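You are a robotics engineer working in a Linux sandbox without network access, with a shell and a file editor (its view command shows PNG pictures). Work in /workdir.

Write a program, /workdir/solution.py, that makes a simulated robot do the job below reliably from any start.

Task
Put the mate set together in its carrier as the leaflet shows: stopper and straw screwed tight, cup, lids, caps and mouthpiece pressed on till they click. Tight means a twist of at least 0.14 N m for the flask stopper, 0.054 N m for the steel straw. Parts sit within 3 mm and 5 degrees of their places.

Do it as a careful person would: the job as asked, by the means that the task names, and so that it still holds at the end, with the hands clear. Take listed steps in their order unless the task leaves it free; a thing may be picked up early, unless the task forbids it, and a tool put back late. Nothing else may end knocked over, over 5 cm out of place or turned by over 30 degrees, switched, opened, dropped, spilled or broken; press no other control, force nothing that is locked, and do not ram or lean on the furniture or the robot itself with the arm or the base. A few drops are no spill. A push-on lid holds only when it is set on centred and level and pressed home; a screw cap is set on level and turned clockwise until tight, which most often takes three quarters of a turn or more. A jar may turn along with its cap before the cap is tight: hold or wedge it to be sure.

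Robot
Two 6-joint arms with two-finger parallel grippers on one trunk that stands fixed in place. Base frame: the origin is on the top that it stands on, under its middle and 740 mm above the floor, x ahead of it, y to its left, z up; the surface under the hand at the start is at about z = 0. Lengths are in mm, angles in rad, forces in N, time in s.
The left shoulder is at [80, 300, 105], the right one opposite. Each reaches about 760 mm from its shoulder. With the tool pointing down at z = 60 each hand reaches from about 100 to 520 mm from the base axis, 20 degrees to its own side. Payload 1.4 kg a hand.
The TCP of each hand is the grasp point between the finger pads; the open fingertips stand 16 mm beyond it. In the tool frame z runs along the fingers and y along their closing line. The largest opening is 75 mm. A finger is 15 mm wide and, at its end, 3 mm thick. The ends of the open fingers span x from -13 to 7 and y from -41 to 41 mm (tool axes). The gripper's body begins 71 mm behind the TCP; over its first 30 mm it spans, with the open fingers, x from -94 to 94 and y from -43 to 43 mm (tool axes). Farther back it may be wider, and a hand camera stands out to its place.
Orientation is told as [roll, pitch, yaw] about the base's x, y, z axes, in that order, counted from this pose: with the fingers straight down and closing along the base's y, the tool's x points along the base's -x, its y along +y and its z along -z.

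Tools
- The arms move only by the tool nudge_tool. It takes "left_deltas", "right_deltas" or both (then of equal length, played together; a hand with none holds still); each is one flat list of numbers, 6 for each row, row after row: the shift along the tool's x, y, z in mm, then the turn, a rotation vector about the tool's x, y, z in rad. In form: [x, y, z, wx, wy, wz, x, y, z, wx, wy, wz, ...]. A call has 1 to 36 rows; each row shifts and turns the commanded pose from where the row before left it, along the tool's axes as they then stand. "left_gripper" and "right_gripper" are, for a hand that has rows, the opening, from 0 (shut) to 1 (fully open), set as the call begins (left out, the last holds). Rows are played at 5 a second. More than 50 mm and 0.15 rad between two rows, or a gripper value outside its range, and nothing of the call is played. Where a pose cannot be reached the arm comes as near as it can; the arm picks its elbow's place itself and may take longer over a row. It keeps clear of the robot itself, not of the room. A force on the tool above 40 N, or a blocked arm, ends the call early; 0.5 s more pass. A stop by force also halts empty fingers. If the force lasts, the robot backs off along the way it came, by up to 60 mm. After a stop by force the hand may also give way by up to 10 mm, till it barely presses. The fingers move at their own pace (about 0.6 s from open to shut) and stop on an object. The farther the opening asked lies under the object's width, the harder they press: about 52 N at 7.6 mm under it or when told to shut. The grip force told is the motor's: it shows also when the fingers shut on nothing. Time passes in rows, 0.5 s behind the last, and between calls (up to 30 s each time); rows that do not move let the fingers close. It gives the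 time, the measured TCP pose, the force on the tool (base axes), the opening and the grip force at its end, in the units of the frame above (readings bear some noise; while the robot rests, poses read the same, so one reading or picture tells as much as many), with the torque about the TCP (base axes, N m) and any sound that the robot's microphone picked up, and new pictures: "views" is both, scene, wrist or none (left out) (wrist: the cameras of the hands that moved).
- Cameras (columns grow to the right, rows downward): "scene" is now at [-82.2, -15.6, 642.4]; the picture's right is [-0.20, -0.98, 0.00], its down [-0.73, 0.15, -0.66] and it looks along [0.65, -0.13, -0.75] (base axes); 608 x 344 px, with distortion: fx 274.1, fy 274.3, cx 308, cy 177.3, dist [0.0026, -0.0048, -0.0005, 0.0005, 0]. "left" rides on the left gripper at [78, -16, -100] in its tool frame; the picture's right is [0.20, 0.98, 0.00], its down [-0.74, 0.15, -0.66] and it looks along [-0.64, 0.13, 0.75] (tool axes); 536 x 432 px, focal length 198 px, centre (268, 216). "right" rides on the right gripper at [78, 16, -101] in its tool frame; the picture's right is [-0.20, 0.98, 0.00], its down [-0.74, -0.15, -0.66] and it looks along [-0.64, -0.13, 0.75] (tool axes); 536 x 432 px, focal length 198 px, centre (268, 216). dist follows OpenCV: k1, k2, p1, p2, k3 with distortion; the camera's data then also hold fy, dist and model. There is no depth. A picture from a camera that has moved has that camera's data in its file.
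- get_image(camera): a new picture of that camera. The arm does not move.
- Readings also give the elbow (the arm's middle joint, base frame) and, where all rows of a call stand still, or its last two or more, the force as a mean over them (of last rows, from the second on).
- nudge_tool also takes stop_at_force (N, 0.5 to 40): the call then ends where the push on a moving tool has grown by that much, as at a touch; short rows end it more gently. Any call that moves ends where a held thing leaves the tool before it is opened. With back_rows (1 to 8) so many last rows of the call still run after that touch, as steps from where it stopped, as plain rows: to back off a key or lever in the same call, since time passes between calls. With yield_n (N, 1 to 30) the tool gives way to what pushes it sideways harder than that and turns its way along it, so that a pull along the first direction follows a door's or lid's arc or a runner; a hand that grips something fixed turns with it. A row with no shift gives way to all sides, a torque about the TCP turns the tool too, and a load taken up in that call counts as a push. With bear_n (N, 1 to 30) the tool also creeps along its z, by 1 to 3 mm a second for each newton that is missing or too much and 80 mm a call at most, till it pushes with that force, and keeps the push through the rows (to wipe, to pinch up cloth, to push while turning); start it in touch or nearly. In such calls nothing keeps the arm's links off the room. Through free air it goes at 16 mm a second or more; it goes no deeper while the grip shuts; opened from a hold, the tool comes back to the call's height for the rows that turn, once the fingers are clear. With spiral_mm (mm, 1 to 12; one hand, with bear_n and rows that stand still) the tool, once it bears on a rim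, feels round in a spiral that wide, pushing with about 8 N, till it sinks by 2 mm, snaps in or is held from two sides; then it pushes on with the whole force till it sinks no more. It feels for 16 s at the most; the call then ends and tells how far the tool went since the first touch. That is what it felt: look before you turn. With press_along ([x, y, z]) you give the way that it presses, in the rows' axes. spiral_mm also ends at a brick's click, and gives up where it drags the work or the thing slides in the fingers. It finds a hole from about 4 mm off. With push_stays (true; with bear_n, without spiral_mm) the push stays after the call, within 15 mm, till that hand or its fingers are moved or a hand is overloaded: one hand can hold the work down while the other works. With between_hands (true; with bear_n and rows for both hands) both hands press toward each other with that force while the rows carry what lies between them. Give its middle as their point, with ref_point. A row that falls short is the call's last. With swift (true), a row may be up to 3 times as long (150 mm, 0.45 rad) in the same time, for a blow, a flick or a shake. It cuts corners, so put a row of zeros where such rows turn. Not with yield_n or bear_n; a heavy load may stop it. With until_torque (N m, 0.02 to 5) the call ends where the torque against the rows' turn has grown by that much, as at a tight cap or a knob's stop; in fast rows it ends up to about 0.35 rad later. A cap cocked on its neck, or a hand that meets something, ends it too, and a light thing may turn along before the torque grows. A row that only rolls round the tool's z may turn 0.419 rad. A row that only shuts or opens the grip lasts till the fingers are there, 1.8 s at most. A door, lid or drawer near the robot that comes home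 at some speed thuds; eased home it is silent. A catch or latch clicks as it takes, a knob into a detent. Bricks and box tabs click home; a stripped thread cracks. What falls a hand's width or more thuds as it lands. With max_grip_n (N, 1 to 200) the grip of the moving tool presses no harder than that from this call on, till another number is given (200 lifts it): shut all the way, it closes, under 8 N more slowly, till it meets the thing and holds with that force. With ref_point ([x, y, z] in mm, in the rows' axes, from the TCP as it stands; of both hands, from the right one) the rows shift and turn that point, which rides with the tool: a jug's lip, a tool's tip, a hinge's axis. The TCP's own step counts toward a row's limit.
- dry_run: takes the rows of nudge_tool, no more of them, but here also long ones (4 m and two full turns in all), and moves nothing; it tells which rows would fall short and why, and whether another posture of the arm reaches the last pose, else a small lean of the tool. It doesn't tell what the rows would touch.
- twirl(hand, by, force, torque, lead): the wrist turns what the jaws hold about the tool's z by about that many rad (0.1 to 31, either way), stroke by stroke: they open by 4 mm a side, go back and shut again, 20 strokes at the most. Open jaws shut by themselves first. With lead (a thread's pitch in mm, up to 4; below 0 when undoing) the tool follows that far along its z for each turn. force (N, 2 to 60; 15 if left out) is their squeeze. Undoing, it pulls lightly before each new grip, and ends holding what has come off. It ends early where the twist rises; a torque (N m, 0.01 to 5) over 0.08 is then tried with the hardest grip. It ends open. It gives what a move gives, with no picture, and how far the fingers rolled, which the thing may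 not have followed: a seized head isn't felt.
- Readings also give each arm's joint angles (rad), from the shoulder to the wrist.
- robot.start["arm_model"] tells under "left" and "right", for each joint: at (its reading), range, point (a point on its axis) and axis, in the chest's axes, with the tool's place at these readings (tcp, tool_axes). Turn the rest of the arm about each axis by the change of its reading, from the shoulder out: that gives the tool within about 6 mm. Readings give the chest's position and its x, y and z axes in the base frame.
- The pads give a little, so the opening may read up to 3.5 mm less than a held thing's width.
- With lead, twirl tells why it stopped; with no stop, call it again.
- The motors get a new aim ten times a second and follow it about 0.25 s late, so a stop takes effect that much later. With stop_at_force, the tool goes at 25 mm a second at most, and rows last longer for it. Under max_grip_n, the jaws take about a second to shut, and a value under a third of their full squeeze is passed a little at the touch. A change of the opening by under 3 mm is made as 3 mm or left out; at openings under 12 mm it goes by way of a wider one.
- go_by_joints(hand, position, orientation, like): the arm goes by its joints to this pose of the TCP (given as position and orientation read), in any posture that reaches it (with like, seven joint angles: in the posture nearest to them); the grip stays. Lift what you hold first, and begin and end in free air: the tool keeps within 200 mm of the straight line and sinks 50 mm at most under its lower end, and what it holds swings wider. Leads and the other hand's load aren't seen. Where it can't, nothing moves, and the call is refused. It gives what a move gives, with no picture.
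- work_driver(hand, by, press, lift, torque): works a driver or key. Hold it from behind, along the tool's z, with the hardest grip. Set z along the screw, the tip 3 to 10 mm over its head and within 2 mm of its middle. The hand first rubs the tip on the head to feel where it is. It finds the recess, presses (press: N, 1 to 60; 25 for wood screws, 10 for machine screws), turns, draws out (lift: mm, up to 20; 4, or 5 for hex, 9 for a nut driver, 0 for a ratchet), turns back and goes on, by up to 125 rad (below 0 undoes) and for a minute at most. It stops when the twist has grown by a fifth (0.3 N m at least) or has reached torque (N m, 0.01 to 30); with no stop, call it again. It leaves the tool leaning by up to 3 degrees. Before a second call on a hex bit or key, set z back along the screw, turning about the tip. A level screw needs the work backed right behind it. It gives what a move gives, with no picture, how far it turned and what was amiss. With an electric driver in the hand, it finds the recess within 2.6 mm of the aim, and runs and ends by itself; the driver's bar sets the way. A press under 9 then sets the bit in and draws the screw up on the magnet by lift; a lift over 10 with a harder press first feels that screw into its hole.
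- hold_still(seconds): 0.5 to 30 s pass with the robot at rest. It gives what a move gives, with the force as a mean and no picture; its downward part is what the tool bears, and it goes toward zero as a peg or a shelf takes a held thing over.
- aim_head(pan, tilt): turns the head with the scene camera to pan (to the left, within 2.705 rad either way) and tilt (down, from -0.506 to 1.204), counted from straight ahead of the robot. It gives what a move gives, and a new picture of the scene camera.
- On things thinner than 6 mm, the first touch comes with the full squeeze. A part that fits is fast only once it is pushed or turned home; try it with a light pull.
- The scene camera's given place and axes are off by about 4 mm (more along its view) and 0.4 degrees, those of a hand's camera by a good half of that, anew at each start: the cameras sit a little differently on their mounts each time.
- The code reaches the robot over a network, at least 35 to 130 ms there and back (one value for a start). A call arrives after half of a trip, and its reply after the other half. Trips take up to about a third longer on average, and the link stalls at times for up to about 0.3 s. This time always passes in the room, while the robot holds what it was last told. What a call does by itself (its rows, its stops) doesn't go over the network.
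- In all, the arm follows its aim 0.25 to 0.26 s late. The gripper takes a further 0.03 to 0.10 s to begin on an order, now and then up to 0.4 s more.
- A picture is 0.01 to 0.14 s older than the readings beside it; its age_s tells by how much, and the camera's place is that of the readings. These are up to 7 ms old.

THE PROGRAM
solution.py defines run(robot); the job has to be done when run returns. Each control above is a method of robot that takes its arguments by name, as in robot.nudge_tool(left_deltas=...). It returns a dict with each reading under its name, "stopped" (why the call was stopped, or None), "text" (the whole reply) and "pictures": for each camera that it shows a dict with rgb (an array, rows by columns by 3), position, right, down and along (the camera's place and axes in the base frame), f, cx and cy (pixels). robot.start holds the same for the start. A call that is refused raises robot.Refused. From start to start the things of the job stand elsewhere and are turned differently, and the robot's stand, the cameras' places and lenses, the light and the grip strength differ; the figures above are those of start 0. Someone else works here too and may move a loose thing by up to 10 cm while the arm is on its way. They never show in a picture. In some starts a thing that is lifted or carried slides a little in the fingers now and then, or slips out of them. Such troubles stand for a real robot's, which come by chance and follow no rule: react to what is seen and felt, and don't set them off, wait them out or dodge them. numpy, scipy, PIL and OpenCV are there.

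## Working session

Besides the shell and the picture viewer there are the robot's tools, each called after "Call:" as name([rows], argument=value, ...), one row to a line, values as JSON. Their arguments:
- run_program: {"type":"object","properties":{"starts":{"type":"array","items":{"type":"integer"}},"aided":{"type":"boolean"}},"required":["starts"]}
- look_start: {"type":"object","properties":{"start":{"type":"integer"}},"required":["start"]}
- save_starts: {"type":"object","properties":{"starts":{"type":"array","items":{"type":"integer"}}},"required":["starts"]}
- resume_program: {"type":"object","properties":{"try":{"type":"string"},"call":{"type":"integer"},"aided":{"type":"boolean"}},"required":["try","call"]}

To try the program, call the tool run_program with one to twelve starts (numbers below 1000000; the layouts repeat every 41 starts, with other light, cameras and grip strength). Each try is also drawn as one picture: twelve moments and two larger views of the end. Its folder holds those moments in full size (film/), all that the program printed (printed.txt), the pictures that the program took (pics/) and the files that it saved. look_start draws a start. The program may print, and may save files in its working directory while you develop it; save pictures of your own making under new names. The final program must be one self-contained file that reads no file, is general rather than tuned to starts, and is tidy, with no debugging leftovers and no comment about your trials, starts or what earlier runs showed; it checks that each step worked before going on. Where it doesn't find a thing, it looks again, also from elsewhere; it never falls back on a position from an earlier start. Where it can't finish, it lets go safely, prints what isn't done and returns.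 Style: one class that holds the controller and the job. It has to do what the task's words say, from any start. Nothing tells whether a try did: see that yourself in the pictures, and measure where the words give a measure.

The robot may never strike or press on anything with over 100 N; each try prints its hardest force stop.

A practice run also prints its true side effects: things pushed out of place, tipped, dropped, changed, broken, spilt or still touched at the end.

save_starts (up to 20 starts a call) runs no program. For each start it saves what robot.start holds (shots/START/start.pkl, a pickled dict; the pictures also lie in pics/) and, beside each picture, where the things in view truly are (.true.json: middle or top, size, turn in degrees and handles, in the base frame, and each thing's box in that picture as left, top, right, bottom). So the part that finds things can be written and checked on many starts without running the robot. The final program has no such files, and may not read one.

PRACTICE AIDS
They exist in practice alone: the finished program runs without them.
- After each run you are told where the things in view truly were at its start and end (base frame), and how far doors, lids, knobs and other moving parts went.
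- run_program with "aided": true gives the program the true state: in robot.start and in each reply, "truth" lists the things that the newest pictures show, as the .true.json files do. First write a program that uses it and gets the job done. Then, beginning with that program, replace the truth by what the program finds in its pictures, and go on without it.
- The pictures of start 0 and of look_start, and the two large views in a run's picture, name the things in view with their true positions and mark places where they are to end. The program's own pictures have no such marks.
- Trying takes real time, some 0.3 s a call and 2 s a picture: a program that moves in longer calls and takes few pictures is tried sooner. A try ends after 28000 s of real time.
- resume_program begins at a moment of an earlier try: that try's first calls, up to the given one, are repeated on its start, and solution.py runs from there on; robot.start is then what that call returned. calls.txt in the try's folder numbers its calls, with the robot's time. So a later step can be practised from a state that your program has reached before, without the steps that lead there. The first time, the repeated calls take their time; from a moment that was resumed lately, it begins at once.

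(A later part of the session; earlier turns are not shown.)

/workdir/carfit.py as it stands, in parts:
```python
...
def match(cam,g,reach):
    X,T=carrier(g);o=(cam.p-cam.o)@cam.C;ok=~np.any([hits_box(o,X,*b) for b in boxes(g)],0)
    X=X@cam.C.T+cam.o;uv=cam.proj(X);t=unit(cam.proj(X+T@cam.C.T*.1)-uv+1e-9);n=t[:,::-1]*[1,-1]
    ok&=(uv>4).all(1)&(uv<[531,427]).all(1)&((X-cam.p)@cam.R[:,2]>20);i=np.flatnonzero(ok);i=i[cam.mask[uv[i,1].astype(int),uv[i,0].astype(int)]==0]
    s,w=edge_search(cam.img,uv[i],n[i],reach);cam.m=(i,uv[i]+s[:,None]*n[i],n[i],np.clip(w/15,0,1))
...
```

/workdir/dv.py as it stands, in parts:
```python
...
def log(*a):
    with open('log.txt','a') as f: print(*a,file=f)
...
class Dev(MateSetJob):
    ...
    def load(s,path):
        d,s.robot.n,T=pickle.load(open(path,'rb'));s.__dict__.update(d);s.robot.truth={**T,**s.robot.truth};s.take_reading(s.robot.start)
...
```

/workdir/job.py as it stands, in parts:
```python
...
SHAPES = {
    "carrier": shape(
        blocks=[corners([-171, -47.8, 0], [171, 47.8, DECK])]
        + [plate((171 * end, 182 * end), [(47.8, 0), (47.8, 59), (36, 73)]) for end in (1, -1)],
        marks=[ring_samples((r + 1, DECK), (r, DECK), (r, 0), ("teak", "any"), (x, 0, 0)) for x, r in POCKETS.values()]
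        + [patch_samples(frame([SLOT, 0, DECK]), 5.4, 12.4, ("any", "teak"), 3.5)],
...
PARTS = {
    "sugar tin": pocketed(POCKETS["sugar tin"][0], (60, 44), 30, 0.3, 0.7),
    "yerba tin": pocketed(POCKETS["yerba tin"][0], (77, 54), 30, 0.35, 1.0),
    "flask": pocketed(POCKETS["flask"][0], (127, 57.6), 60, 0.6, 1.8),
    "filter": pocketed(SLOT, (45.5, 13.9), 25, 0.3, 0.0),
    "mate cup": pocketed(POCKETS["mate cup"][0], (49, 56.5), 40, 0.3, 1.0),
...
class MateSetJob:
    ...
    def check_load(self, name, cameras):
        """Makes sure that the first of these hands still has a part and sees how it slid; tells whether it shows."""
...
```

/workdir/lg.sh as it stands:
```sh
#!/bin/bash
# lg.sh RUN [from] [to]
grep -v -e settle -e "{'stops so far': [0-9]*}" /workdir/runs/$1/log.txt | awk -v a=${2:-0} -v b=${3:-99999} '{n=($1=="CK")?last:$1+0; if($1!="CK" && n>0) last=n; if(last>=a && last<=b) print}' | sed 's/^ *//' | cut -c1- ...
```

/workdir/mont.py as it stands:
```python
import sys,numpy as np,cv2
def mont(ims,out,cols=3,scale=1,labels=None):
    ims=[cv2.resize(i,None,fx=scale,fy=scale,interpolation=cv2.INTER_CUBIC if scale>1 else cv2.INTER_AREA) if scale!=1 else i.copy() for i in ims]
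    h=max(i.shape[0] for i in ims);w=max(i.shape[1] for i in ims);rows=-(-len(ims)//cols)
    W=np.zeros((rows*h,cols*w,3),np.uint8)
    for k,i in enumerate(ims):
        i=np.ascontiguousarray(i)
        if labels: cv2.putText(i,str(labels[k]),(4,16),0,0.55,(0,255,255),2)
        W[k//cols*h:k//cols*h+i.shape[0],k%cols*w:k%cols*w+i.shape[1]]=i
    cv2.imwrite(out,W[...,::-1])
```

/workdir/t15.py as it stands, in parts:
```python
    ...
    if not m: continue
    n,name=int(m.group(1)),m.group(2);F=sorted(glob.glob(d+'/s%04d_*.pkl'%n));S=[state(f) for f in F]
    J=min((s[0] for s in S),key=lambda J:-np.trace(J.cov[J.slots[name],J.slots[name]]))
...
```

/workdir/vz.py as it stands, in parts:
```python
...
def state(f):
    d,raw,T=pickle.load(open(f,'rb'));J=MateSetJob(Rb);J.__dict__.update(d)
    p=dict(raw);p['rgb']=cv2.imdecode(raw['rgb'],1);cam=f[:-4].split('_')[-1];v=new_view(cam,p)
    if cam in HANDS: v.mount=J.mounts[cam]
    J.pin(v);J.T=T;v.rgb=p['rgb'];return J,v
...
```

View /workdir/runs/055_start624/film.png

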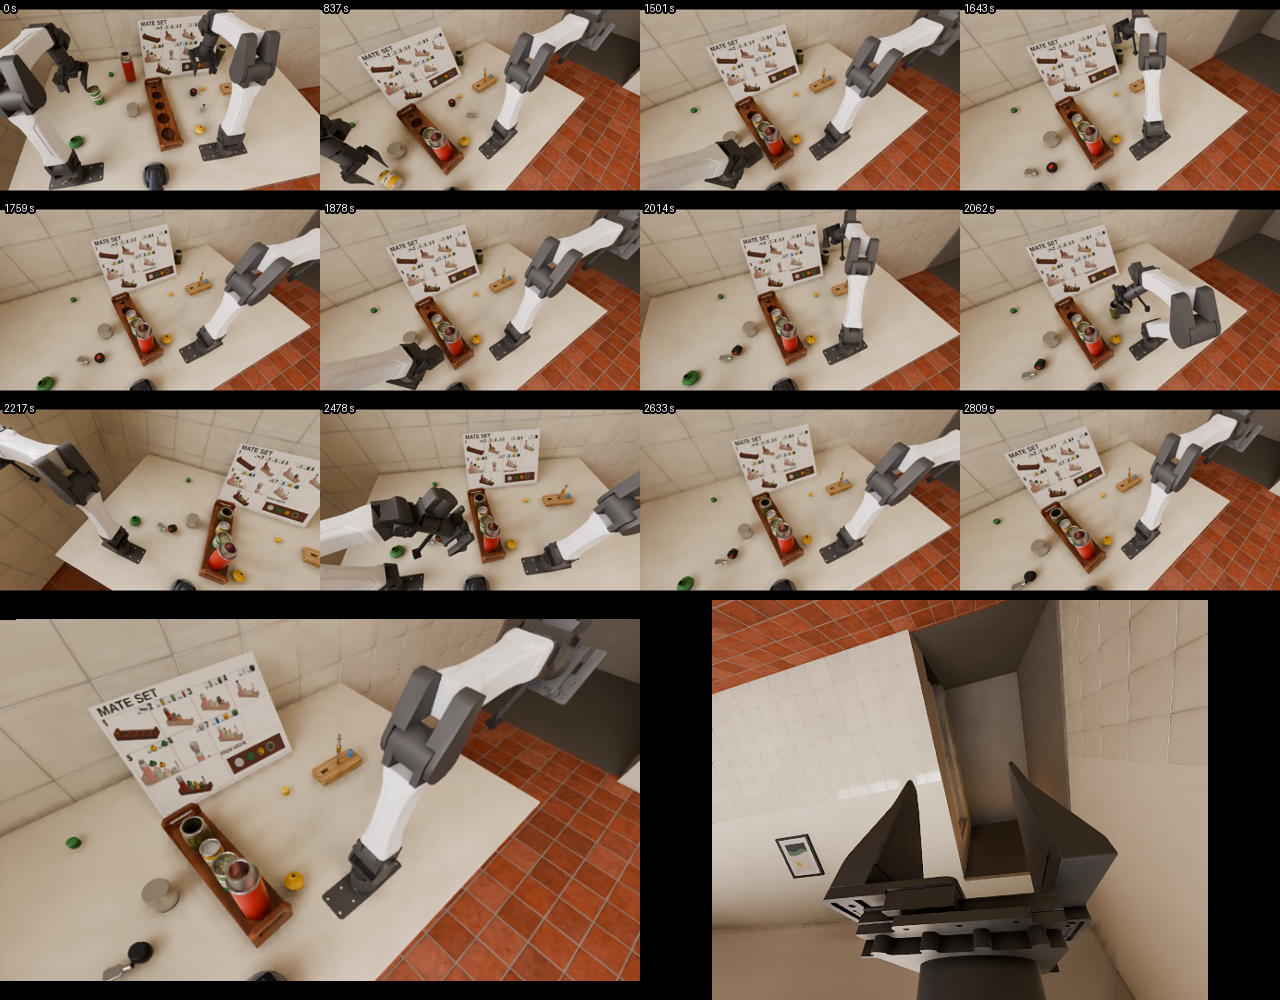

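Call:
run_program(starts=[625])

```text
start 625: the program ran to its end; ended at 1927 s after 868 calls; force stops 0; side effects: none; picture: runs/056_start625/film.png
truly, at the start (base frame, mm): mate carrier middle [271.0, 17.0, 37.0], turned -20.0 degrees; red flask middle [546.0, 304.0, 93.0], turned 93.0 degrees; yerba tin middle [180.0, 316.0, 50.0], turned -66.0 degrees; sugar tin middle [606.0, -416.0, 39.0], turned -177.0 degrees; wooden mate cup middle [181.0, -149.0, 44.0], turned -83.0 degrees; flask stopper middle [402.0, -187.0, 16.0], turned -20.0 degrees; steel flask cup middle [394.0, 181.0, 27.0], turned 63.0 degrees; green pouring lid middle [468.0, 491.0, 21.0], turned -60.0 degrees; green spout cap middle [464.0, 242.0, 9.0], turned 174.0 degrees; yellow pouring lid middle [245.0, -370.0, 21.0], turned 138.0 degrees; yellow spout cap middle [336.0, -167.0, 9.0], turned -3.0 degrees; steel straw middle [356.0, -307.0, 72.0], turned -81.0 degrees; blue mouthpiece middle [364.0, -356.0, 42.0], turned -81.0 degrees; straw holder middle [356.0, -307.0, 20.0], turned 9.0 degrees; leaflet middle [594.0, -39.0, 133.0], turned -89.0 degrees
truly, at the end (base frame, mm): mate carrier middle [271.0, 17.0, 37.0], turned -20.0 degrees; red flask middle [156.0, 61.0, 107.0], turned 13.0 degrees; yerba tin middle [228.0, 34.0, 64.0], turned -120.0 degrees; sugar tin middle [294.0, 9.0, 53.0], turned -111.0 degrees; wooden mate cup middle [358.0, -15.0, 58.0], turned -55.0 degrees; steel flask cup middle [156.0, 61.0, 198.0], turned 15.0 degrees; green pouring lid middle [228.0, 34.0, 128.0], turned -85.0 degrees; green spout cap middle [228.0, 34.0, 145.0], turned 56.0 degrees; yellow pouring lid middle [294.0, 9.0, 106.0], turned -159.0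 degrees; yellow spout cap middle [294.0, 9.0, 123.0], turned 24.0 degrees; steel straw middle [408.0, -34.0, 122.0], turned -7.0 degrees; blue mouthpiece middle [408.0, -34.0, 185.0], turned -33.0 degrees
The mate set is put together.
```

```bash
cd /workdir && W=190 ./lg.sh 055_start624 333 900 | grep -v "^CK" | head -100
```

```text
341 SEARCH sugar tin sugar tin yaw -68 z -8 tilt 90 xy [216.0, 129.0]
347 relocated sugar tin by 0 sugar tin yaw -68 z -8 tilt 90 xy [216.0, 129.0] [180.4  116.08]
347 identify sugar tin 3 views [(129, 90, 23), (30, 90, -158), (-77, 90, 5)]  sugar tin yaw -68 z -8 tilt 90 xy [216.0, 129.0]
347 found sugar tin filter:126
347 plan left merit 8.8 [240.64 141.22  31.65   0.4   -0.5 ] [204.75 127.95  65.94  -2.11   1.  ] None 0.5s
362 picked F[-0.  0. -1.] T[-0.03 -0.06  0.  ] op 43.7 g 29 sugar tin yaw -69 z 27 tilt 90 xy [216.0, 129.0] pinch [ 0.5 -0.3 60.7]
369 sugar tin lined up 1 cams off [-85.5 194.4  -7.8] lean 1.0 true [-101.  186.] dz -8.0 tilt 1
373 sugar tin lowered F[1. 0. 1.] T[-0.05  0.05  0.04] op 43.7 g 29 off [-87.1 192.8 -14.9] lean 0.5 true [-102.  185.] dz -14.0 tilt 0
373 sugar tin delivered off [-87.1 192.8 -14.9] lean 0.5 true [-102.  185.] dz -14.0 tilt 0
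378 plan right merit 12.6 [200.22 117.39  70.39   1.25   0.2 ] [301.62 -65.51  85.15  -0.24   0.2 ] carrier 0.1s
395 picked F[-1. -3. -2.] T[-0.04 -0.03  0.01] op 42.9 g 29 sugar tin yaw 87 z 41 tilt 0 xy [201.0, 117.0] pinch [-0.5 -0.4 58.7]
405 sugar tin lined up 2 cams off [ 0.1  0.1 28.5] lean 0.3 true [-0. -1.] dz 29.0 tilt 0
412 sugar tin lowered F[-0.  1.  2.] T[-0.06 -0.02 -0.05] op 42.9 g 29 off [ 0.7  0.2 -0.8] lean 0.6 true [ 1. -1.] dz 0.0 tilt 0
413 sugar tin delivered off [ 0.9  0.1 -0.8] lean 0.6 true [ 1. -1.] dz 0.0 tilt 0
417 sugar tin DONE off [ 0.6 -0.2 -0.7] lean 0.5 true [-0. -1.] dz 0.0 tilt 0
417 ASSEMBLE filter
424 SEARCH filter filter yaw -136 z -3 tilt 86 xy [247.0, -294.0]
430 relocated filter by 68 filter yaw -136 z -3 tilt 86 xy [247.0, -294.0] [ 402.3 -241.1]
430 identify filter 3 views [(13, 86, -135), (11, 86, 39), (10, 86, -151)]  filter yaw -136 z -3 tilt 86 xy [247.0, -294.0]
430 found filter filter:141
430 plan right merit 13.9 [ 380.95 -257.88   18.51   -0.4     0.3 ] [198.61 117.14  18.51   1.18   0.3 ] None 2.5s
443 unshown filter
443 picked F[-0.  1. -1.] T[ 0.01 -0.05  0.  ] op 36.5 g 22 filter yaw -136 z -3 tilt 86 xy [247.0, -294.0] pinch [-0.1 -0.3 25.9]
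446 unshown filter
450 SLIP? filter 0 moved [-2.8 19.9 -4.1] turn 14.5 err [-36.8 431.    5.7] lean 90.9 true 86
452 unshown filter
454 unshown filter
456 unshown filter
458 unshown filter
458 filter lined up 1 cams off [-227.9  212.6   -8.4] lean 85.9 true [-178. -235.] dz -17.0 tilt 86
462 filter lowered F[-1. -2.  3.] T[ 0.05 -0.04 -0.03] op 36.5 g 22 off [-227.2  214.4  -14. ] lean 86.2 true [-178. -235.] dz -17.0 tilt 86
462 filter delivered off [-227.2  214.4  -14. ] lean 86.2 true [-178. -235.] dz -17.0 tilt 86
472 SEARCH filter filter yaw -136 z -3 tilt 86 xy [247.0, -294.0]
479 identify filter 3 views [(-14, 0, 0), (-15, 86, -16), (-16, 0, 0)] lost filter yaw -136 z -3 tilt 86 xy [247.0, -294.0]
485 identify filter 3 views [(-15, 86, 69), (-15, 86, -48), (-15, 86, -56)] lost filter yaw -136 z -3 tilt 86 xy [247.0, -294.0]
491 identify filter 3 views [(-5, 86, 81), (-20, 86, 7), (-26, 86, 0)] lost filter yaw -136 z -3 tilt 86 xy [247.0, -294.0]
502 identify filter 3 views [(0, 86, 14), (-4, 86, -84), (-5, 86, 177)] lost filter yaw -136 z -3 tilt 86 xy [247.0, -294.0]
508 identify filter 3 views [] lost filter yaw -136 z -3 tilt 86 xy [247.0, -294.0]
514 identify filter 3 views [(-81, 0, 0), (-81, 0, 0), (-82, 0, 0)] lost filter yaw -136 z -3 tilt 86 xy [247.0, -294.0]
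523 identify filter 3 views [(-35, 0, 0), (-36, 0, 0), (-41, 0, 0)] lost filter yaw -136 z -3 tilt 86 xy [247.0, -294.0]
530 identify filter 3 views [] lost filter yaw -136 z -3 tilt 86 xy [247.0, -294.0]
537 relocated filter by 423 filter yaw -136 z -3 tilt 86 xy [247.0, -294.0] [ 267.11 -275.57]
537 identify filter 3 views [(56, 86, -135), (2, 86, 47), (-11, 86, 14)]  filter yaw -136 z -3 tilt 86 xy [247.0, -294.0]
537 found filter stopper:396
537 plan right merit 7.7 [ 232.43 -309.68   18.51    0.78    0.3 ] [213.95 163.95  18.51   0.79   0.3 ] None 3.5s
552 picked F[-3.  0. -1.] T[ 0.03 -0.03  0.01] op 12.9 g 18 filter yaw -136 z 35 tilt 86 xy [246.0, -292.0] pinch [ 0.6 -0.4 46.2]
558 filter lined up 1 cams off [-157.3  268.4   -3.4] lean 86.3 true [-196.  238.] dz -10.0 tilt 86
562 filter lowered F[-1.  0.  4.] T[ 0.02 -0.1   0.01] op 12.9 g 24 off [-157.   269.2  -10.9] lean 86.3 true [-196.  239.] dz -17.0 tilt 86
562 filter delivered off [-157.   269.2  -10.9] lean 86.3 true [-196.  239.] dz -17.0 tilt 86
572 SEARCH filter filter yaw -134 z -3 tilt 86 xy [228.0, 180.0]
579 identify filter 3 views [(-15, 86, 63), (-15, 86, -90), (-15, 86, -90)] lost filter yaw -134 z -3 tilt 86 xy [228.0, 180.0]
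585 relocated filter by 1 filter yaw -134 z -3 tilt 86 xy [228.0, 180.0] [245.51 200.29]
585 identify filter 3 views [(69, 86, -133), (68, 86, -133), (12, 86, 55)]  filter yaw -134 z -3 tilt 86 xy [228.0, 180.0]
585 found filter stopper:386
585 plan left merit 8.0 [210.   162.85  17.08  -2.33  -0.6 ] [206.6   65.54  52.34  -2.44   0.9 ] None 0.5s
597 !! stopped in row 8 (left hand): the arm was blocked (hand on something outside); the commanded pose is now the measured one
598 SETBACK filter : the left hand was stopped short of its place | stopper:383 | missed set()
600 ASSEMBLE filter
602 plan left merit 8.2 [209.72 162.86  17.08  -2.34  -0.6 ] [206.6   65.54  52.34  -2.44   0.9 ] None 0.5s
614 !! stopped in row 8 (left hand): the arm was blocked (hand on something outside); the commanded pose is now the measured one
615 SETBACK filter : the left hand was stopped short of its place | stopper:384 | missed {'stopper'}
617 ASSEMBLE filter
619 plan left merit 8.2 [209.75 162.85  17.08  -2.34  -0.6 ] [206.6   65.54  52.34  -2.44   0.9 ] None 0.5s
634 SETBACK filter : the fingers missed the filter | stopper:386 | missed {'stopper'}
637 ASSEMBLE mate cup
639 plan right merit 10.6 [ 630.09 -511.51   54.99    0.25    1.  ] [343.92 203.02  54.94   0.85   1.  ] None 1.9s
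659 unshown mate cup
659 SETBACK mate cup : the mate cup does not show in the fingers | stopper:392 | missed {'stopper'}
662 unshown mate cup
666 unshown mate cup
668 unshown mate cup
670 unshown mate cup
672 unshown mate cup
674 unshown mate cup
674 mate cup lined up 1 cams off [ 230.3 -468.2  -11.7] lean 0.2 true [ 266. -447.] dz -7.0 tilt 0
678 mate cup lowered F[0. 0. 2.] T[ 0.07 -0.02 -0.06] op 57.0 g 34 off [ 232.8 -469.3  -19.3] lean 0.6 true [ 269. -448.] dz -14.0 tilt 0
678 mate cup delivered off [ 232.8 -469.3  -19.3] lean 0.6 true [ 269. -448.] dz -14.0 tilt 0
683 ASSEMBLE mate cup
685 plan right merit 9.5 [ 634.73 -512.31   53.13    0.25    0.9 ] [344.34 203.51  55.84   0.85   0.9 ] None 2.4s
687 SETBACK mate cup : the mate cup is not where it was | stopper:392 | missed {'stopper', 'mate cup'}
689 ASSEMBLE mate cup
691 plan right merit 9.6 [ 634.94 -512.37   53.73    0.25    0.9 ] [316.42 262.16  55.84   1.14   0.9 ] None 2.0s
693 SETBACK mate cup : the mate cup is not where it was | stopper:392 | missed {'stopper', 'mate cup'}
695 ASSEMBLE filter
700 SEARCH filter filter yaw -134 z -3 tilt 86 xy [228.0, 180.0]
707 identify filter 3 views [(-1, 86, 53), (-19, 86, 159), (-21, 0, 0)] lost filter yaw -134 z -3 tilt 86 xy [228.0, 180.0]
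713 relocated filter by 1 filter yaw -134 z -3 tilt 86 xy [228.0, 180.0] [245.33 200.3 ]
713 identify filter 3 views [(54, 86, -133), (0, 86, -101), (-3, 86, 45)]  filter yaw -134 z -3 tilt 86 xy [228.0, 180.0]
713 found filter stopper:392
713 plan left merit 8.1 [209.83 162.86  17.08  -2.33  -0.6 ] [206.6   65.54  52.34  -2.44   0.9 ] None 0.5s
728 SETBACK filter : the fingers missed the filter | stopper:392 | missed {'stopper'}
730 ASSEMBLE filter
736 SEARCH filter filter yaw -134 z -3 tilt 86 xy [228.0, 180.0]
743 relocated filter by 1 filter yaw -134 z -3 tilt 86 xy [228.0, 180.0] [245.46 200.4 ]
743 identify filter 3 views [(50, 86, -133), (10, 86, 65), (1, 86, 79)]  filter yaw -134 z -3 tilt 86 xy [228.0, 180.0]
743 found filter stopper:399
743 plan left merit 8.2 [209.95 162.96  17.08  -2.33  -0.6 ] [206.6   65.54  52.34  -2.44   0.9 ] None 0.5s
759 SETBACK filter : the fingers missed the filter | stopper:400 | missed {'stopper'}
762 ASSEMBLE filter
768 SEARCH filter filter yaw -134 z -3 tilt 86 xy [228.0, 180.0]
```

```bash
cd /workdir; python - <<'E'
import glob,re,numpy as np,collections
from job import SHAPES
R=collections.defaultdict(lambda:([],[],[]))
for f in sorted(glob.glob('runs/0[345]*/log.txt')):
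    if int(f[5:8])<33: continue
    prev=''
    for l in open(f):
        m=re.match(r' *(\d+) identify (.*) (\d) views \[\((-?\d+), .*?\] (lost)?',l)
        if m:
            n,e=m[2],int(m[4]);p=re.match(r' *%s relocated %s by .* xy \[(.*?), (.*?)\] \[ *(\S+) +(\S+) *\]'%(m[1],n),prev)
            if m[5]: R[n][2].append(e)
            elif p: R[n][int(np.hypot(float(p[1])-float(p[3]),float(p[2])-float(p[4].rstrip(']')))>SHAPES[n].height/2+25)].append(e)
        prev=l
for n,(t,f,l) in R.items(): print(n,'true',sorted(t)[:9],len(t),'| FALSE',sorted(f),'| lost',sorted(l)[-6:])
E
sed -n 85,125p src/22_parts.py; grep -n "def obstacles" -A16 src/*.py | cut -d- -f3-; grep -n "def lost" -A4 src/*.py | cut -d- -f3-;  grep -n "^def prism_gaps" -A14 src/*.py | cut -d- -f3-
```

```text
flask true [22, 36, 54, 59, 59, 61, 68, 77, 115] 17 | FALSE [] | lost []
yellow lid true [83] 1 | FALSE [] | lost [-1, 0, 1, 1, 5, 7]
sugar tin true [129, 131, 135, 139, 155, 159, 164] 7 | FALSE [] | lost []
mate cup true [94, 96, 124] 3 | FALSE [] | lost []
yerba tin true [68, 146, 159, 183] 4 | FALSE [] | lost []
filter true [46, 50, 54, 56, 61, 69] 6 | FALSE [13, 17] | lost [-1, -1, 0, 0, 2, 8]


FLOOR = 14.0
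PARTS = {
    "sugar tin": pocketed(POCKETS["sugar tin"][0], (60, 44), 30, 0.3, 0.7),
    "yerba tin": pocketed(POCKETS["yerba tin"][0], (77, 54), 30, 0.35, 1.0),
    "flask": pocketed(POCKETS["flask"][0], (127, 57.6), 60, 0.6, 1.8),
    "filter": pocketed(SLOT, (45.5, 13.9), 25, 0.3, 0.0),
    "mate cup": pocketed(POCKETS["mate cup"][0], (49, 56.5), 40, 0.3, 1.0),
    "straw": part("filter", 44.2, 7.4, (75, 14.4), 35, 0.1, "screw", 3.4, 0.054, 1.1),
    "stopper": part("flask", 171.2, 13.5, (23.5, 37.4), 35, 0.5, "screw", 9.0, 0.14, 3.0),
    "yellow lid": part("sugar tin", 71.4, 6.2, (16.3, 44), 45, 0.2, "push", 1.0),
    "green lid": part("yerba tin", 93.3, 6.2, (16.3, 53.8), 45, 0.2, "push", 1.0),
    "steel cup": part("flask", 157.0, 27.7, (34, 58), 40, 0.5, "push", 1.0),
    "mouthpiece": part("straw", 114.8, 12.7, (11, 13.5), 35, 0.4, "push", 9.0),
    "yellow cap": part("yellow lid", 29.0, 11.2, (10.8, 22), 35, 0.2, "push", 1.0),
    "green cap": part("green lid", 29.0, 11.2, (10.8, 26.7), 35, 0.2, "push", 1.0)}
FALLEN = {
    "sugar tin": fallen("yellow", 20), "yerba tin": fallen("green", 25), "flask": fallen("red", 45, [90]),
    "filter": fallen("speck", 26, [86]), "mate cup": fallen("olive", 38, [84, 180]), "straw": fallen("brass", 78, [90]),
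    "stopper": fallen("black", 17, [76, 90, 180]), "steel cup": fallen("speck", 26),
    "yellow lid": fallen("yellow", 17, [123, 90, 180]), "green lid": fallen("green", 17, [128, 90, 180]),
    "mouthpiece": fallen("blue", 12), "yellow cap": fallen("yellow", 8), "green cap": fallen("green", 8)}
STEPS = (("sugar tin", "yerba tin", "flask"), ("filter", "mate cup"), ("straw", "stopper"), ("yellow lid", "green lid"),
         ("steel cup",), ("mouthpiece", "yellow cap", "green cap"))
TILTS, ALL_TILTS, SWINGS = np.arange(0, 1.35, 0.1), np.arange(-1, 1.45, 0.1), np.arange(-1.8, 1.81, 0.2)
SLIPS = [slipped(0.0, 0.6, 0.008), slipped(0.08, 3, 0.012), slipped(0.16, 3, 0.08), slipped(0.18, 12, 0.012),
         slipped(0.28, 12, 0.2),
         *(slipped(0.32, 8, 0.18, drop, turn) for turn in (0, 0.35, -0.35, 0.7, -0.7) for drop in (0.9, 0.45, 0))]
LEANS = [(lean, lean * axis) for lean, step in ((0, 12), (0.13, 2), (0.26, 1)) for axis in CIRCLE[::step]]
FIRMEST, PINCH, LIFT, CAUTION = 36.0, 11.0, 40.0, 6.0
src/40_motion.py:106:    def obstacles(self, hand=None, without=()):
        """The things that no hand holds and, for a given hand, the other arm."""
        prisms = [p for name, thing in self.things.items() if name not in without and thing.parent not in HANDS
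                  for p in self.thing_prisms(name)]
        return prisms + (self.arm_prisms(OTHER[hand]) if hand else [])

    def room(self, hand, t, opening, prisms, load=None, enough=40.0):
        """The least gap between an arm with its tool at the frames t and all else; negative where out of reach.

        The gaps of fingers and load count in full, the others less the caution.  A joint near its end counts like a
        gap, and so does a wrist near the arm's own axis.
        """
        q = self.true_joints(hand, t.reshape(-1, 4, 4))
        angles = np.array([q, q - self.joint_errors(hand, q)])
        slack = np.minimum(angles - JOINT_LOW, JOINT_HIGH - angles).min((0, 2))
        room = np.minimum(np.minimum(slack * 250 + 1, outreach(q) - 30) - self.caution, enough)
        alive = np.flatnonzero(room > 0)
src/30_state.py:75:    def lost(self, name):
        return name not in self.things or name in self.missed | self.fallen

    def where(self, name, state=None):
        """The true frame of a hand or a thing."""
src/10_geometry.py:227:def prism_gaps(centres, radii, girths, prisms, enough):
    """Gaps, up to enough, between balls and the nearest prism; a girth sweeps a ball round a level circle."""
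    points = centres.reshape(-1, 3)
    radii, girths = (np.broadcast_to(v, centres.shape[:-1]).ravel() for v in (radii, girths))
    gaps = np.full(len(points), enough, float)
    prisms = np.reshape(prisms, (-1, 9))
    reach = radii + girths + enough
    low, high = points.T - reach, points.T + reach
    span = np.hypot(prisms[:, 4], prisms[:, 5]) + prisms[:, 6]
    first, last = np.c_[prisms[:, :2] - span[:, None], prisms[:, 7]], np.c_[prisms[:, :2] + span[:, None], prisms[:, 8]]
    for k in np.flatnonzero((first < high.max(1)).all(1) & (last > low.min(1)).all(1)):
        near = np.flatnonzero((low[2] < last[k, 2]) & (low[1] < last[k, 1]) & (high[1] > first[k, 1])
                              & (low[0] < last[k, 0]) & (high[0] > first[k, 0]))
        if len(near):
            x, y, cos, sin, length, width, rounding, foot, top = prisms[k]
```

```bash
cd /workdir && cat src/55_plans.py
```

```text
    # --------------------------------------------------------------------------------------------- choosing the grips

    def grasp_poses(self, hand, name, t, tilts=TILTS):
        """Poses, by tilt and by yaw, that grip a part at the frame t; the fingers close across a part that lies."""
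        pinch = self.pinch[name]
        if lying(t):
            yaws = bearing_of(t[:3, 2]) + pinch.skew + np.array([0, np.pi])
        else:
            yaws = bearing_of(t[:3, 3] - arm_base(hand)) + SWINGS
        return pinching(pinch, t, yaws, tilts[:, None])

    def spread_for(self, name):
        """The opening with which the fingers come to a part and leave it."""
        return min(self.pinch[name].width + 16, WIDEST)

    def top_over_pinch(self, name, t):
        return outline_of(name, t)[:, 2].max() - to_world(t, self.pinch[name].point)[2]

    def lift_of(self, name, t=None):
        """How far the open fingers rise from their grip on a part, here or at the frame t, till they clear its top."""
        return max(self.top_over_pinch(name, self.where(name) if t is None else t) + 21, 35)

    def parked_obstacles(self, hand, without):
        """What is in a hand's way while the other arm is parked."""
        return self.obstacles(without=without) + self.arm_prisms(OTHER[hand], tool_frame(sided(OTHER[hand], PARK)))

    def room_over(self, hand, name, t, poses, prisms):
        """For grasp poses by tilt and by yaw: the room over the part, with the hand tilted up to three steps more."""
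        over = tool_frame(poses + [0, 0, self.lift_of(name, t) + 3, 0, 0])
        room = self.room(hand, over, self.spread_for(name), prisms, enough=14)
        return np.max([room[np.minimum(np.arange(len(room)) + more, len(room) - 1)] - 2 * more for more in range(4)], 0)

    def entry_of(self, name, goal):
        """The height over its goal at which a part is clear of all that stands on the goal's base."""
        return goal.depth + 14 + 16 * (name == "steel cup" and goal.depth > 0)

    def grasp_merits(self, hand, name, t, seated=False, firmness=0.25, tilts=TILTS):
        """Grasp poses and their merits: the room that they leave, there and lifted, their ease, view and strength."""
        poses, part = self.grasp_poses(hand, name, t, tilts), PARTS[name]
        prisms = np.array(self.parked_obstacles(hand, [name, part.base if seated else name]))
        prisms[prisms[:, 8] < outline_of(name, t)[:, 2].min() + 2, 8] -= 7
        room = np.min([self.room(hand, tool_frame(poses + [0, 0, z, 0, 0]), self.spread_for(name), prisms, enough=14)
                       for z in (0, self.entry_of(name, part) + 5 if seated else LIFT)]
                      + [self.room_over(hand, name, t, poses, prisms)], 0)
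        swings = wrapped(poses[..., 3] - bearing_of(t[:3, 3] - arm_base(hand)))
        ease = -4 * np.abs(poses[..., 4] - part.tilt) - 1.2 * np.abs(swings - 0.7 * (seated and part.fit == "screw"))
        lenses = (tool_frame(poses + [0, 0, self.lift_of(name, t) / 2, 0, 0]) @ MOUNTS[hand])[..., None, :3, 3]
        sight = lenses + (to_world(t, self.pinch[name].point) - lenses) * np.linspace(0.1, 0.9, 7)[:, None]
        ease -= 7 * (prism_gaps(sight, 0, 0, prisms, 1).min(-1) < 0)
        if seated and part.fit == "push":
            ease -= firmness * (FIRMEST - self.strength(hand, tool_frame(poses)).clip(0, FIRMEST))
        return poses, np.where(room > 3, room + np.maximum(ease, -50), -99)

    def best_grip(self, name):
        """The hand and the pose that best grip a part on its seat and bear on it."""
        options = []
        for hand in HANDS:
            poses, merits = self.grasp_merits(hand, name, self.where(name), seated=True, firmness=1.3)
            options.append((merits.max(), hand, poses.reshape(-1, 5)[np.argmax(merits)]))
        merit, hand, pose = best_of(options)
        if merit < -50:
            raise self.cramped(f"no room to grip the {name}")
        return hand, pose

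    def legs(self, hand, name, start, spot=None):
        """The ways in which a hand can take a part from the frame start to its seat or to a spot, the best first."""
        part, seated = PARTS[name], spot is None
        picks, first = self.grasp_merits(hand, name, start)
        if first.max() < -50:
            return []
        end = self.where(part.base) @ part.seat if seated else spot
        places, second = self.grasp_merits(hand, name, end, seated)
        merits = first[:, :, None] + second[:, None, :] + 2 * np.minimum(first[:, :, None], second[:, None, :])
        if name == "filter" and seated:
            turn = places[:, None, :, 3] - picks[:, :, None, 3] - heading(end) + heading(start)
            merits[np.abs(wrapped(turn, np.pi)) > 0.11] = -999
        legs = []
        for tilt, table in enumerate(merits):
            a, b = np.unravel_index(np.argmax(table), table.shape)
            if table[a, b] > -50:
                goal = part if seated else resting_place(None, spot)
                legs.append(SimpleNamespace(merit=table[a, b] / 4, hand=hand, pick=picks[tilt, a],
                                            place=places[tilt, b], goal=goal))
        return sorted(legs, key=lambda leg: -leg.merit)

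    def passable(self, name, leg):
        """Whether there is a clear way for a leg's load."""
        load = self.load_of(name, np.linalg.inv(tool_frame(leg.pick)) @ self.where(name), upright(self.where(name)))
        start, goal = leg.pick + [0, 0, LIFT, 0, 0], leg.place + [0, 0, self.entry_of(name, leg.goal), 0, 0]
        prisms = self.parked_obstacles(leg.hand, [name])
        return self.route(leg.hand, start, goal, self.pinch[name].width, prisms, load, 200) is not None

    def free_spots(self, name):
        """Frames of some roomy places on the table for a part, apart from each other."""
        spots = np.array([[x, y, 5] for x in range(140, 520, 30) for y in range(-360, 361, 30)], float)
        gaps = prism_gaps(spots, SHAPES[name].radius, 0, self.obstacles(without=[name]) + FIXTURES, 70)
        order = np.argsort(0.1 * np.linalg.norm(spots - [300, 0, 0], axis=1) - gaps)
        chosen = []
        for spot in spots[order][gaps[order] > 20]:
            if len(chosen) < 12 and all(np.linalg.norm(spot - other) > 55 for other in chosen):
                chosen.append(spot)
        yaws = np.arange(0, np.pi, 0.8) if name == "filter" else [0]
        return [standing(*spot[:2], yaw) for spot in chosen for yaw in yaws]

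    def ways_down(self, hand, name):
        """Legs by which a hand can stand the part that it holds on the table."""
        tilt, legs = np.argmin(np.abs(TILTS - pose_of(np.linalg.inv(self.where(name)) @ self.where(hand))[4])), []
        for spot in self.free_spots(name):
            poses, merits = (table[tilt] for table in self.grasp_merits(hand, name, spot))
            if merits.max() > -50:
                legs.append(SimpleNamespace(hand=hand, place=poses[np.argmax(merits)], goal=resting_place(None, spot)))
        return legs

    def plan(self, name):
        """The next leg of a part's way to its seat: straight there, or to a free spot from which it gets there."""
        if not upright(self.where(name)):
            return self.righting(name) or self.dislodging(name)
        legs = [leg for hand in HANDS for leg in self.legs(hand, name, self.where(name))]
        direct = next((leg for leg in sorted(legs, key=lambda leg: -leg.merit)[:6] if self.passable(name, leg)), None)
        if direct and (direct.merit > 5 or name in STORED):
            return direct
        return self.relay(name, self, direct.merit + 5 if direct else -50) or direct

    def relay(self, name, later, least=-50):
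        """A leg, of more than the least merit, to a free spot from which a part gets to its seat in the later scene."""
        relays = []
        for spot in self.free_spots(name) if name != "straw" else []:
            onward = max((leg.merit for hand in HANDS for leg in later.legs(hand, name, spot)), default=-99)
            relays += [(min(leg.merit, onward) + 0.1 * (leg.merit + onward), leg) for hand in HANDS if onward > -50
                       for leg in self.legs(hand, name, self.where(name), spot)[:2]]
        relays = sorted(relays, key=lambda pair: -pair[0])[:12]
        return next((leg for merit, leg in relays if merit > least and self.passable(name, leg)), None)

    def holds(self, hand, name, frames, seated=False):
        """Rows of pose, merit, the tilt that the hand would have with the part upright, and the number of the frame."""
        rows = []
        for number, t in enumerate(frames):
            poses, merits = self.grasp_merits(hand, name, t, seated, tilts=ALL_TILTS)
            lean = np.arctan2(t[0, 2] * np.cos(poses[..., 3]) + t[1, 2] * np.sin(poses[..., 3]), t[2, 2])
            rows += list(np.dstack([poses, merits, poses[..., 4] + lean, np.full(merits.shape, number)])[merits > -50])
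        return np.reshape(rows, (-1, 8))

    def resting_frames(self, name, lean):
        """Frames at which a part can rest on the table with this lean."""
        yaws = np.arange(0, 2 * np.pi, np.pi / 8) if 0 < lean < 3 else [0]
        spots = self.free_spots(name)[::4 if name == "filter" else 1][:8]
        frames = [standing(*spot[:2, 3], yaw) @ leaning(name, lean) for spot in spots for yaw in yaws]
        prisms = self.obstacles(without=[name]) + FIXTURES
        return [t for t in frames if prism_gaps(outline_of(name, t), 0, 0, prisms, 20).min() > 15]

    def righting(self, name):
        """The next leg for a fallen part: onto its foot, or else to where it can be taken for the leg after.

        The straw cannot stand, so it goes to its seat.
        """
        form, later = SHAPES[name], None
        tipping = np.arctan2(form.edges[form.edges[:, 2] < 0.5, 0].max(), form.height / 2)
        picks = {hand: self.holds(hand, name, [self.where(name)]) for hand in HANDS}
        postures = [(0, max(0.9 * tipping - 0.1, 0)), (FALLEN[name].leans[0], 0.15), (np.pi, 0)]
        for lean, slack in postures[:2] if lying(self.where(name)) else postures:
            seated = name == "straw" and not lean
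            frames = [self.seat_of(PARTS[name])] if seated else self.resting_frames(name, lean)
            places = {hand: self.holds(hand, name, frames, seated) for hand in HANDS}
            onward, options = np.full(len(frames), -99.0), []
            for hand in HANDS if later else ():
                np.maximum.at(onward, places[hand][:, 7].astype(int),
                              pairings(places[hand], later[0][hand], later[1])[0].max(1, initial=-99))
            for hand, rows in places.items():
                if later:
                    rows[:, 5] = np.minimum(rows[:, 5], onward[rows[:, 7].astype(int)]) + 0.01 * rows[:, 5]
                merits, miss = pairings(picks[hand], rows, slack)
                options += [(merits[a, b], hand, picks[hand][a], rows[b], miss[a, b])
                            for a, b in np.argwhere(merits > -50)]
            for merit, hand, pick, place, miss in sorted(options, key=lambda option: -option[0])[:40:4]:
                seat = self.leaned_seat(name, place, place[6] - place[4] + miss)
                goal = PARTS[name] if seated else resting_place(None, seat)
                leg = SimpleNamespace(merit=merit, hand=hand, pick=pick[:5], place=place[:5], goal=goal)
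                if self.passable(name, leg):
                    return leg
            later = places, slack
        return None

    def dislodging(self, name):
        """A leg that takes a part from where it lies too cramped for its proper grip, and lays it down in the open."""
        t, options = self.where(name), []
        for doubt, pinch in odd_pinches(name) if lying(t) else ():
            self.pinch[name] = pinch
            for hand in HANDS:
                options += [(row[5] - 5 * doubt, hand, pinch, row[:5]) for row in self.holds(hand, name, [t])]
        seats = self.resting_frames(name, np.arccos(t[2, 2])) if options else []
        for _, hand, pinch, pick in sorted(options, key=lambda option: -option[0])[:18:3]:
            self.pinch[name] = pinch
            end, legs = int(np.cos(pick[3] - bearing_of(t[:3, 2]) - pinch.skew) < 0), []
            for seat in seats:
                poses, merits = self.grasp_merits(hand, name, seat, tilts=pick[4:])
                legs.append(SimpleNamespace(merit=merits[0, end], hand=hand, pick=pick, place=poses[0, end],
                                            goal=resting_place(None, seat)))
            for leg in sorted(legs, key=lambda leg: -leg.merit)[:2]:
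                if leg.merit > -50 and self.passable(name, leg):
                    return leg
        return None

    def leaned_seat(self, name, pose, lean):
        """The frame of a part that touches the table under the fingertips at a pose, and leans toward its yaw."""
        t = standing(0, 0, pose[3]) @ leaning(name, lean)
        return frame((to_world(tool_frame(pose[:5]), PINCH * UP) - to_world(t, self.pinch[name].point)) * [1, 1, 0]) @ t

    def foreseen(self, name):
        """A copy of the job as it will stand when a part's turn has come."""
        later = self.twin()
        for earlier in self.left[:self.left.index(name)]:
            later.put(earlier, self.place_of(earlier), np.zeros(6), PARTS[earlier].base)
        return later

    def sweep(self, hand, name, prisms, push=10):
        """The best stroke by which a hand that can push so hard turns a part, and a pose at which to come and go."""
        poses, part, opening = self.grasp_poses(hand, name, self.where(name)), PARTS[name], self.spread_for(name)
        low, high, over = (self.room(hand, tool_frame(poses + [0, 0, z, 0, 0]), opening, prisms, enough=10) > 3
                           for z in (-part.rest, 14, self.lift_of(name) + 3))
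        low &= self.strength(hand, tool_frame(poses)) > push
        best = SimpleNamespace(merit=-99, hand=hand, start=None, entry=None, turn=0, hold=None, push=push)
        for tilt, row in enumerate(poses):
            run, extra = 0, np.where(over[tilt:tilt + 4].any(0), over[tilt:tilt + 4].argmax(0), 999)
            for last, flag in enumerate(low[tilt] & high[tilt]):
                run = min(run + 1, 11) * flag
                turn, entry = (run - 1) * 0.2, min(range(last, last - run, -1), key=lambda k: extra[k], default=last)
                merit = (min(turn, 1.6) + 0.2 * turn - 1.5 * abs(TILTS[tilt] - part.tilt)
                         - 0.1 * abs(SWINGS[last] - turn / 2) - 0.1 * extra[entry] + 0.14 * (push - 10))
                if run > 2 and merit > best.merit:
                    best.merit, best.start, best.entry, best.turn = merit, row[last], row[entry], turn
        return best

    def held_sweeps(self, hand, name):
        """Strokes by which a hand can turn a part while the other one holds the part's base from the side."""
        base, holder = PARTS[name].base, OTHER[hand]
        t, prisms = self.where(base), self.obstacles(without=self.family(base))
        outward = bearing_of(t[:3, 3] - arm_base(holder))
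        poses = np.array([[*to_world(t, [0, 0, height]), outward + yaw, tilt]
                          for height in (95, 115, 135) for tilt in np.arange(0.9, 1.75, 0.15) for yaw in SWINGS])
        room = np.min([self.room(holder, tool_frame(poses) @ frame(-back * UP), WIDEST, prisms, enough=12)
                       for back in (0, 25, 55)], 0)
        sweeps = []
        for k in self.rng.permutation(np.flatnonzero(room > 4))[:50]:
            sweep = self.sweep(hand, name, prisms + self.arm_prisms(holder, tool_frame(poses[k]), WIDEST))
            sweep.hold, sweep.merit = poses[k], sweep.merit + 5 + room[k] / 20
            sweeps.append(sweep)
        return sweeps

    def best_sweep(self, name):
        """The best stroke for turning a part of those to which the hands find a way."""
        base = PARTS[name].base
        sweeps = [self.sweep(hand, name, self.parked_obstacles(hand, [name, base]), push)
                  for hand in HANDS for push in ((10, 16, 20, 24) if base == "flask" else (10,))]
        sweeps += [sweep for hand in HANDS if base == "flask" for sweep in self.held_sweeps(hand, name)]
        for sweep in sorted((sweep for sweep in sweeps if sweep.turn), key=lambda sweep: -sweep.merit):
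            hand, holder = sweep.hand, OTHER[sweep.hand]
            ways = [(hand, self.raised(hand, sweep.entry, self.lift_of(name) + 3), self.spread_for(name),
                     self.parked_obstacles(hand, []))]
            if sweep.hold is not None:
                ways.append((holder, pose_of(tool_frame(sweep.hold) @ frame(-55 * UP)), WIDEST,
                             self.obstacles() + self.arm_prisms(hand, tool_frame(sweep.entry), self.spread_for(name))))
            if all(self.route(mover, sided(mover, PARK), *way, None, 200) is not None for mover, *way in ways):
                return sweep
        raise self.cramped(f"no room to turn the {name}")
```

```bash
cd /workdir && cat > /tmp/s3.py <<'E'
import sys; sys.path.insert(0,'/workdir')
from vz import *
import collections
print({n:len(SHAPES[n].edges) for n in PARTS})
class Q(MateSetJob):
    def snap(s,*h): return [s.V]
    def grips(s,*a): return True
    def best_guess(s,*a): s.S=super().best_guess(*a);return s.S
out=[]
for d in sorted(glob.glob('runs/0[345]*')):
    if not os.path.exists(d+'/log.txt'): continue
    for l in open(d+'/log.txt'):
        m=re.match(r' *(\d+) picked .* g \d+ (.*) yaw .* tilt (\d+)',l)
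        if m and 30<int(m[3])<150:
            fs=glob.glob(d+'/s%04d_*.pkl'%int(m[1]))
            if fs:
                J,v=state(fs[0]);J.__class__=Q;J.V=v;J.rng=np.random.default_rng(0);J.check_load(m[2],[v.camera]);out.append((round(float(J.S),2),d[5:].replace('_start','/'),m[1],m[2]))
print(sorted(out)[:8],len(out))
C=collections.Counter();N=0
for f in glob.glob('runs/04[245]*/ck_*.pkl')+glob.glob('runs/052*/ck_*.pkl'):
    D=pickle.load(open(f,'rb'))[0];N+=1
    for n in (D['missed']|D['fallen'])&set(D['left']): C[f.split('/')[1][9:],n]+=1
print(N,dict(C))
E
python /tmp/s3.py; grep -h "identify \(mouth\|green cap\|yellow cap\|straw\|stopper\|steel\|green lid\)" runs/03*/log.txt | sed 's/^ *[0-9]* identify //; s/ views.\{2\}(\(-\?[0-9]*\),.*\]\( lost\)\? .*yaw.*/ \1\2/' | tr '\n' ';' | cut -c1-1500; cat exp_drop.py
```

```text
{'sugar tin': 293, 'yerba tin': 336, 'flask': 285, 'filter': 234, 'mate cup': 329, 'straw': 196, 'stopper': 163, 'yellow lid': 227, 'green lid': 258, 'steel cup': 191, 'mouthpiece': 75, 'yellow cap': 88, 'green cap': 98}
[(0.37, '055/624', '443', 'filter'), (0.4, '044/312', '76', 'sugar tin'), (0.57, '044/311', '277', 'flask'), (0.57, '055/624', '120', 'sugar tin'), (0.64, '044/312', '269', 'flask'), (0.66, '055/624', '324', 'sugar tin'), (0.68, '044/311', '240', 'flask'), (0.7, '044/312', '121', 'sugar tin')] 18
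766 {('289', 'steel cup'): 1, ('312', 'flask'): 2, ('312', 'green cap'): 1, ('312', 'sugar tin'): 1, ('313', 'sugar tin'): 1, ('323', 'yerba tin'): 3, ('323', 'yellow lid'): 1, ('319', 'mate cup'): 1, ('317', 'mate cup'): 1, ('352', 'flask'): 3, ('308', 'stopper'): 1, ('299', 'stopper'): 1, ('311', 'flask'): 8, ('609', 'yerba tin'): 1, ('611', 'yellow lid'): 1, ('601', 'yerba tin'): 1, ('601', 'mate cup'): 1, ('605', 'yerba tin'): 1, ('610', 'yerba tin'): 3, ('610', 'stopper'): 1}
import sys,os
os.environ['OMP_NUM_THREADS']='1'
sys.path.insert(0,'/workdir')
from dv import *
def f(J):
    J.survey();start=int(os.getcwd().split('start')[-1]);rng=np.random.default_rng(start)
    def drop(name):
        J.find(name)
        o=[(m[3:8].max(),h,p[3:8].reshape(-1,5)[np.argmax(m[3:8]+p[3:8,:,4]*4)]) for h in HANDS for p,m in [J.grasp_merits(h,name,J.where(name))]]
        m,h,p=max(o,key=lambda x:x[0])
        if m<-50: raise RuntimeError('cannot pick')
        spots=J.free_spots(name);J.pick(name,SimpleNamespace(hand=h,pick=p))
        for s in spots:
            z=max(PARTS[name].grip[0]+45,rng.uniform(105,140));g=np.r_[s[:2,3],z,bearing_of(s[:3,3]-arm_base(h)),min(p[4]+1.0,1.4)]
            if np.linalg.norm((s[:3,3]-arm_base(h))[:2])>330 and J.attempt(J.travel,h,g): break
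        t=J.where(h)@frame(axes=spin(2,rng.choice([-1.3,1.3])))
        if SHAPES[name].height<60 and J.room(h,t[None],60,J.obstacles(h))[0]>15: J.move(h,t)
        J.set_fingers(h,75);J.set_fingers(h,0);J.robot.hold_still(seconds=2);J.move(h,tool_frame(g));J.recover()
    def right(name):
        for k in range(5):
            J.find(name)
            if k==0: log('DROPPED',J.yaws(name))
            if upright(J.where(name)): return
            leg=J.take(name,J.plan)
            if leg.goal.base: J.start_thread(name,leg);return
            J.set_down(name,leg)
    L=['mouthpiece','sugar tin','yellow cap','stopper','green lid','filter','straw','flask','green cap','steel cup','yellow lid','mate cup','yerba tin']
    for n in [L[(start*5+k)%13] for k in range(5)]:
        J.caution=CAUTION
        if n=='straw' and not J.attempt(J.assemble,'filter'): J.attempt(J.recover);continue
        log(J.robot.n,'DROP',n)
        if not J.attempt(drop,n): J.attempt(J.recover);continue
        for k in range(3):
            if J.attempt(right,n): break
            J.attempt(J.recover)
        for h in HANDS: J.park(h)
        J.overview(0);log(J.robot.n,'RESULT',J.yaws(n),'lost' if J.lost(n) else '',J.errors());J.save(n)
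def run(robot): go(robot,None,f)
```

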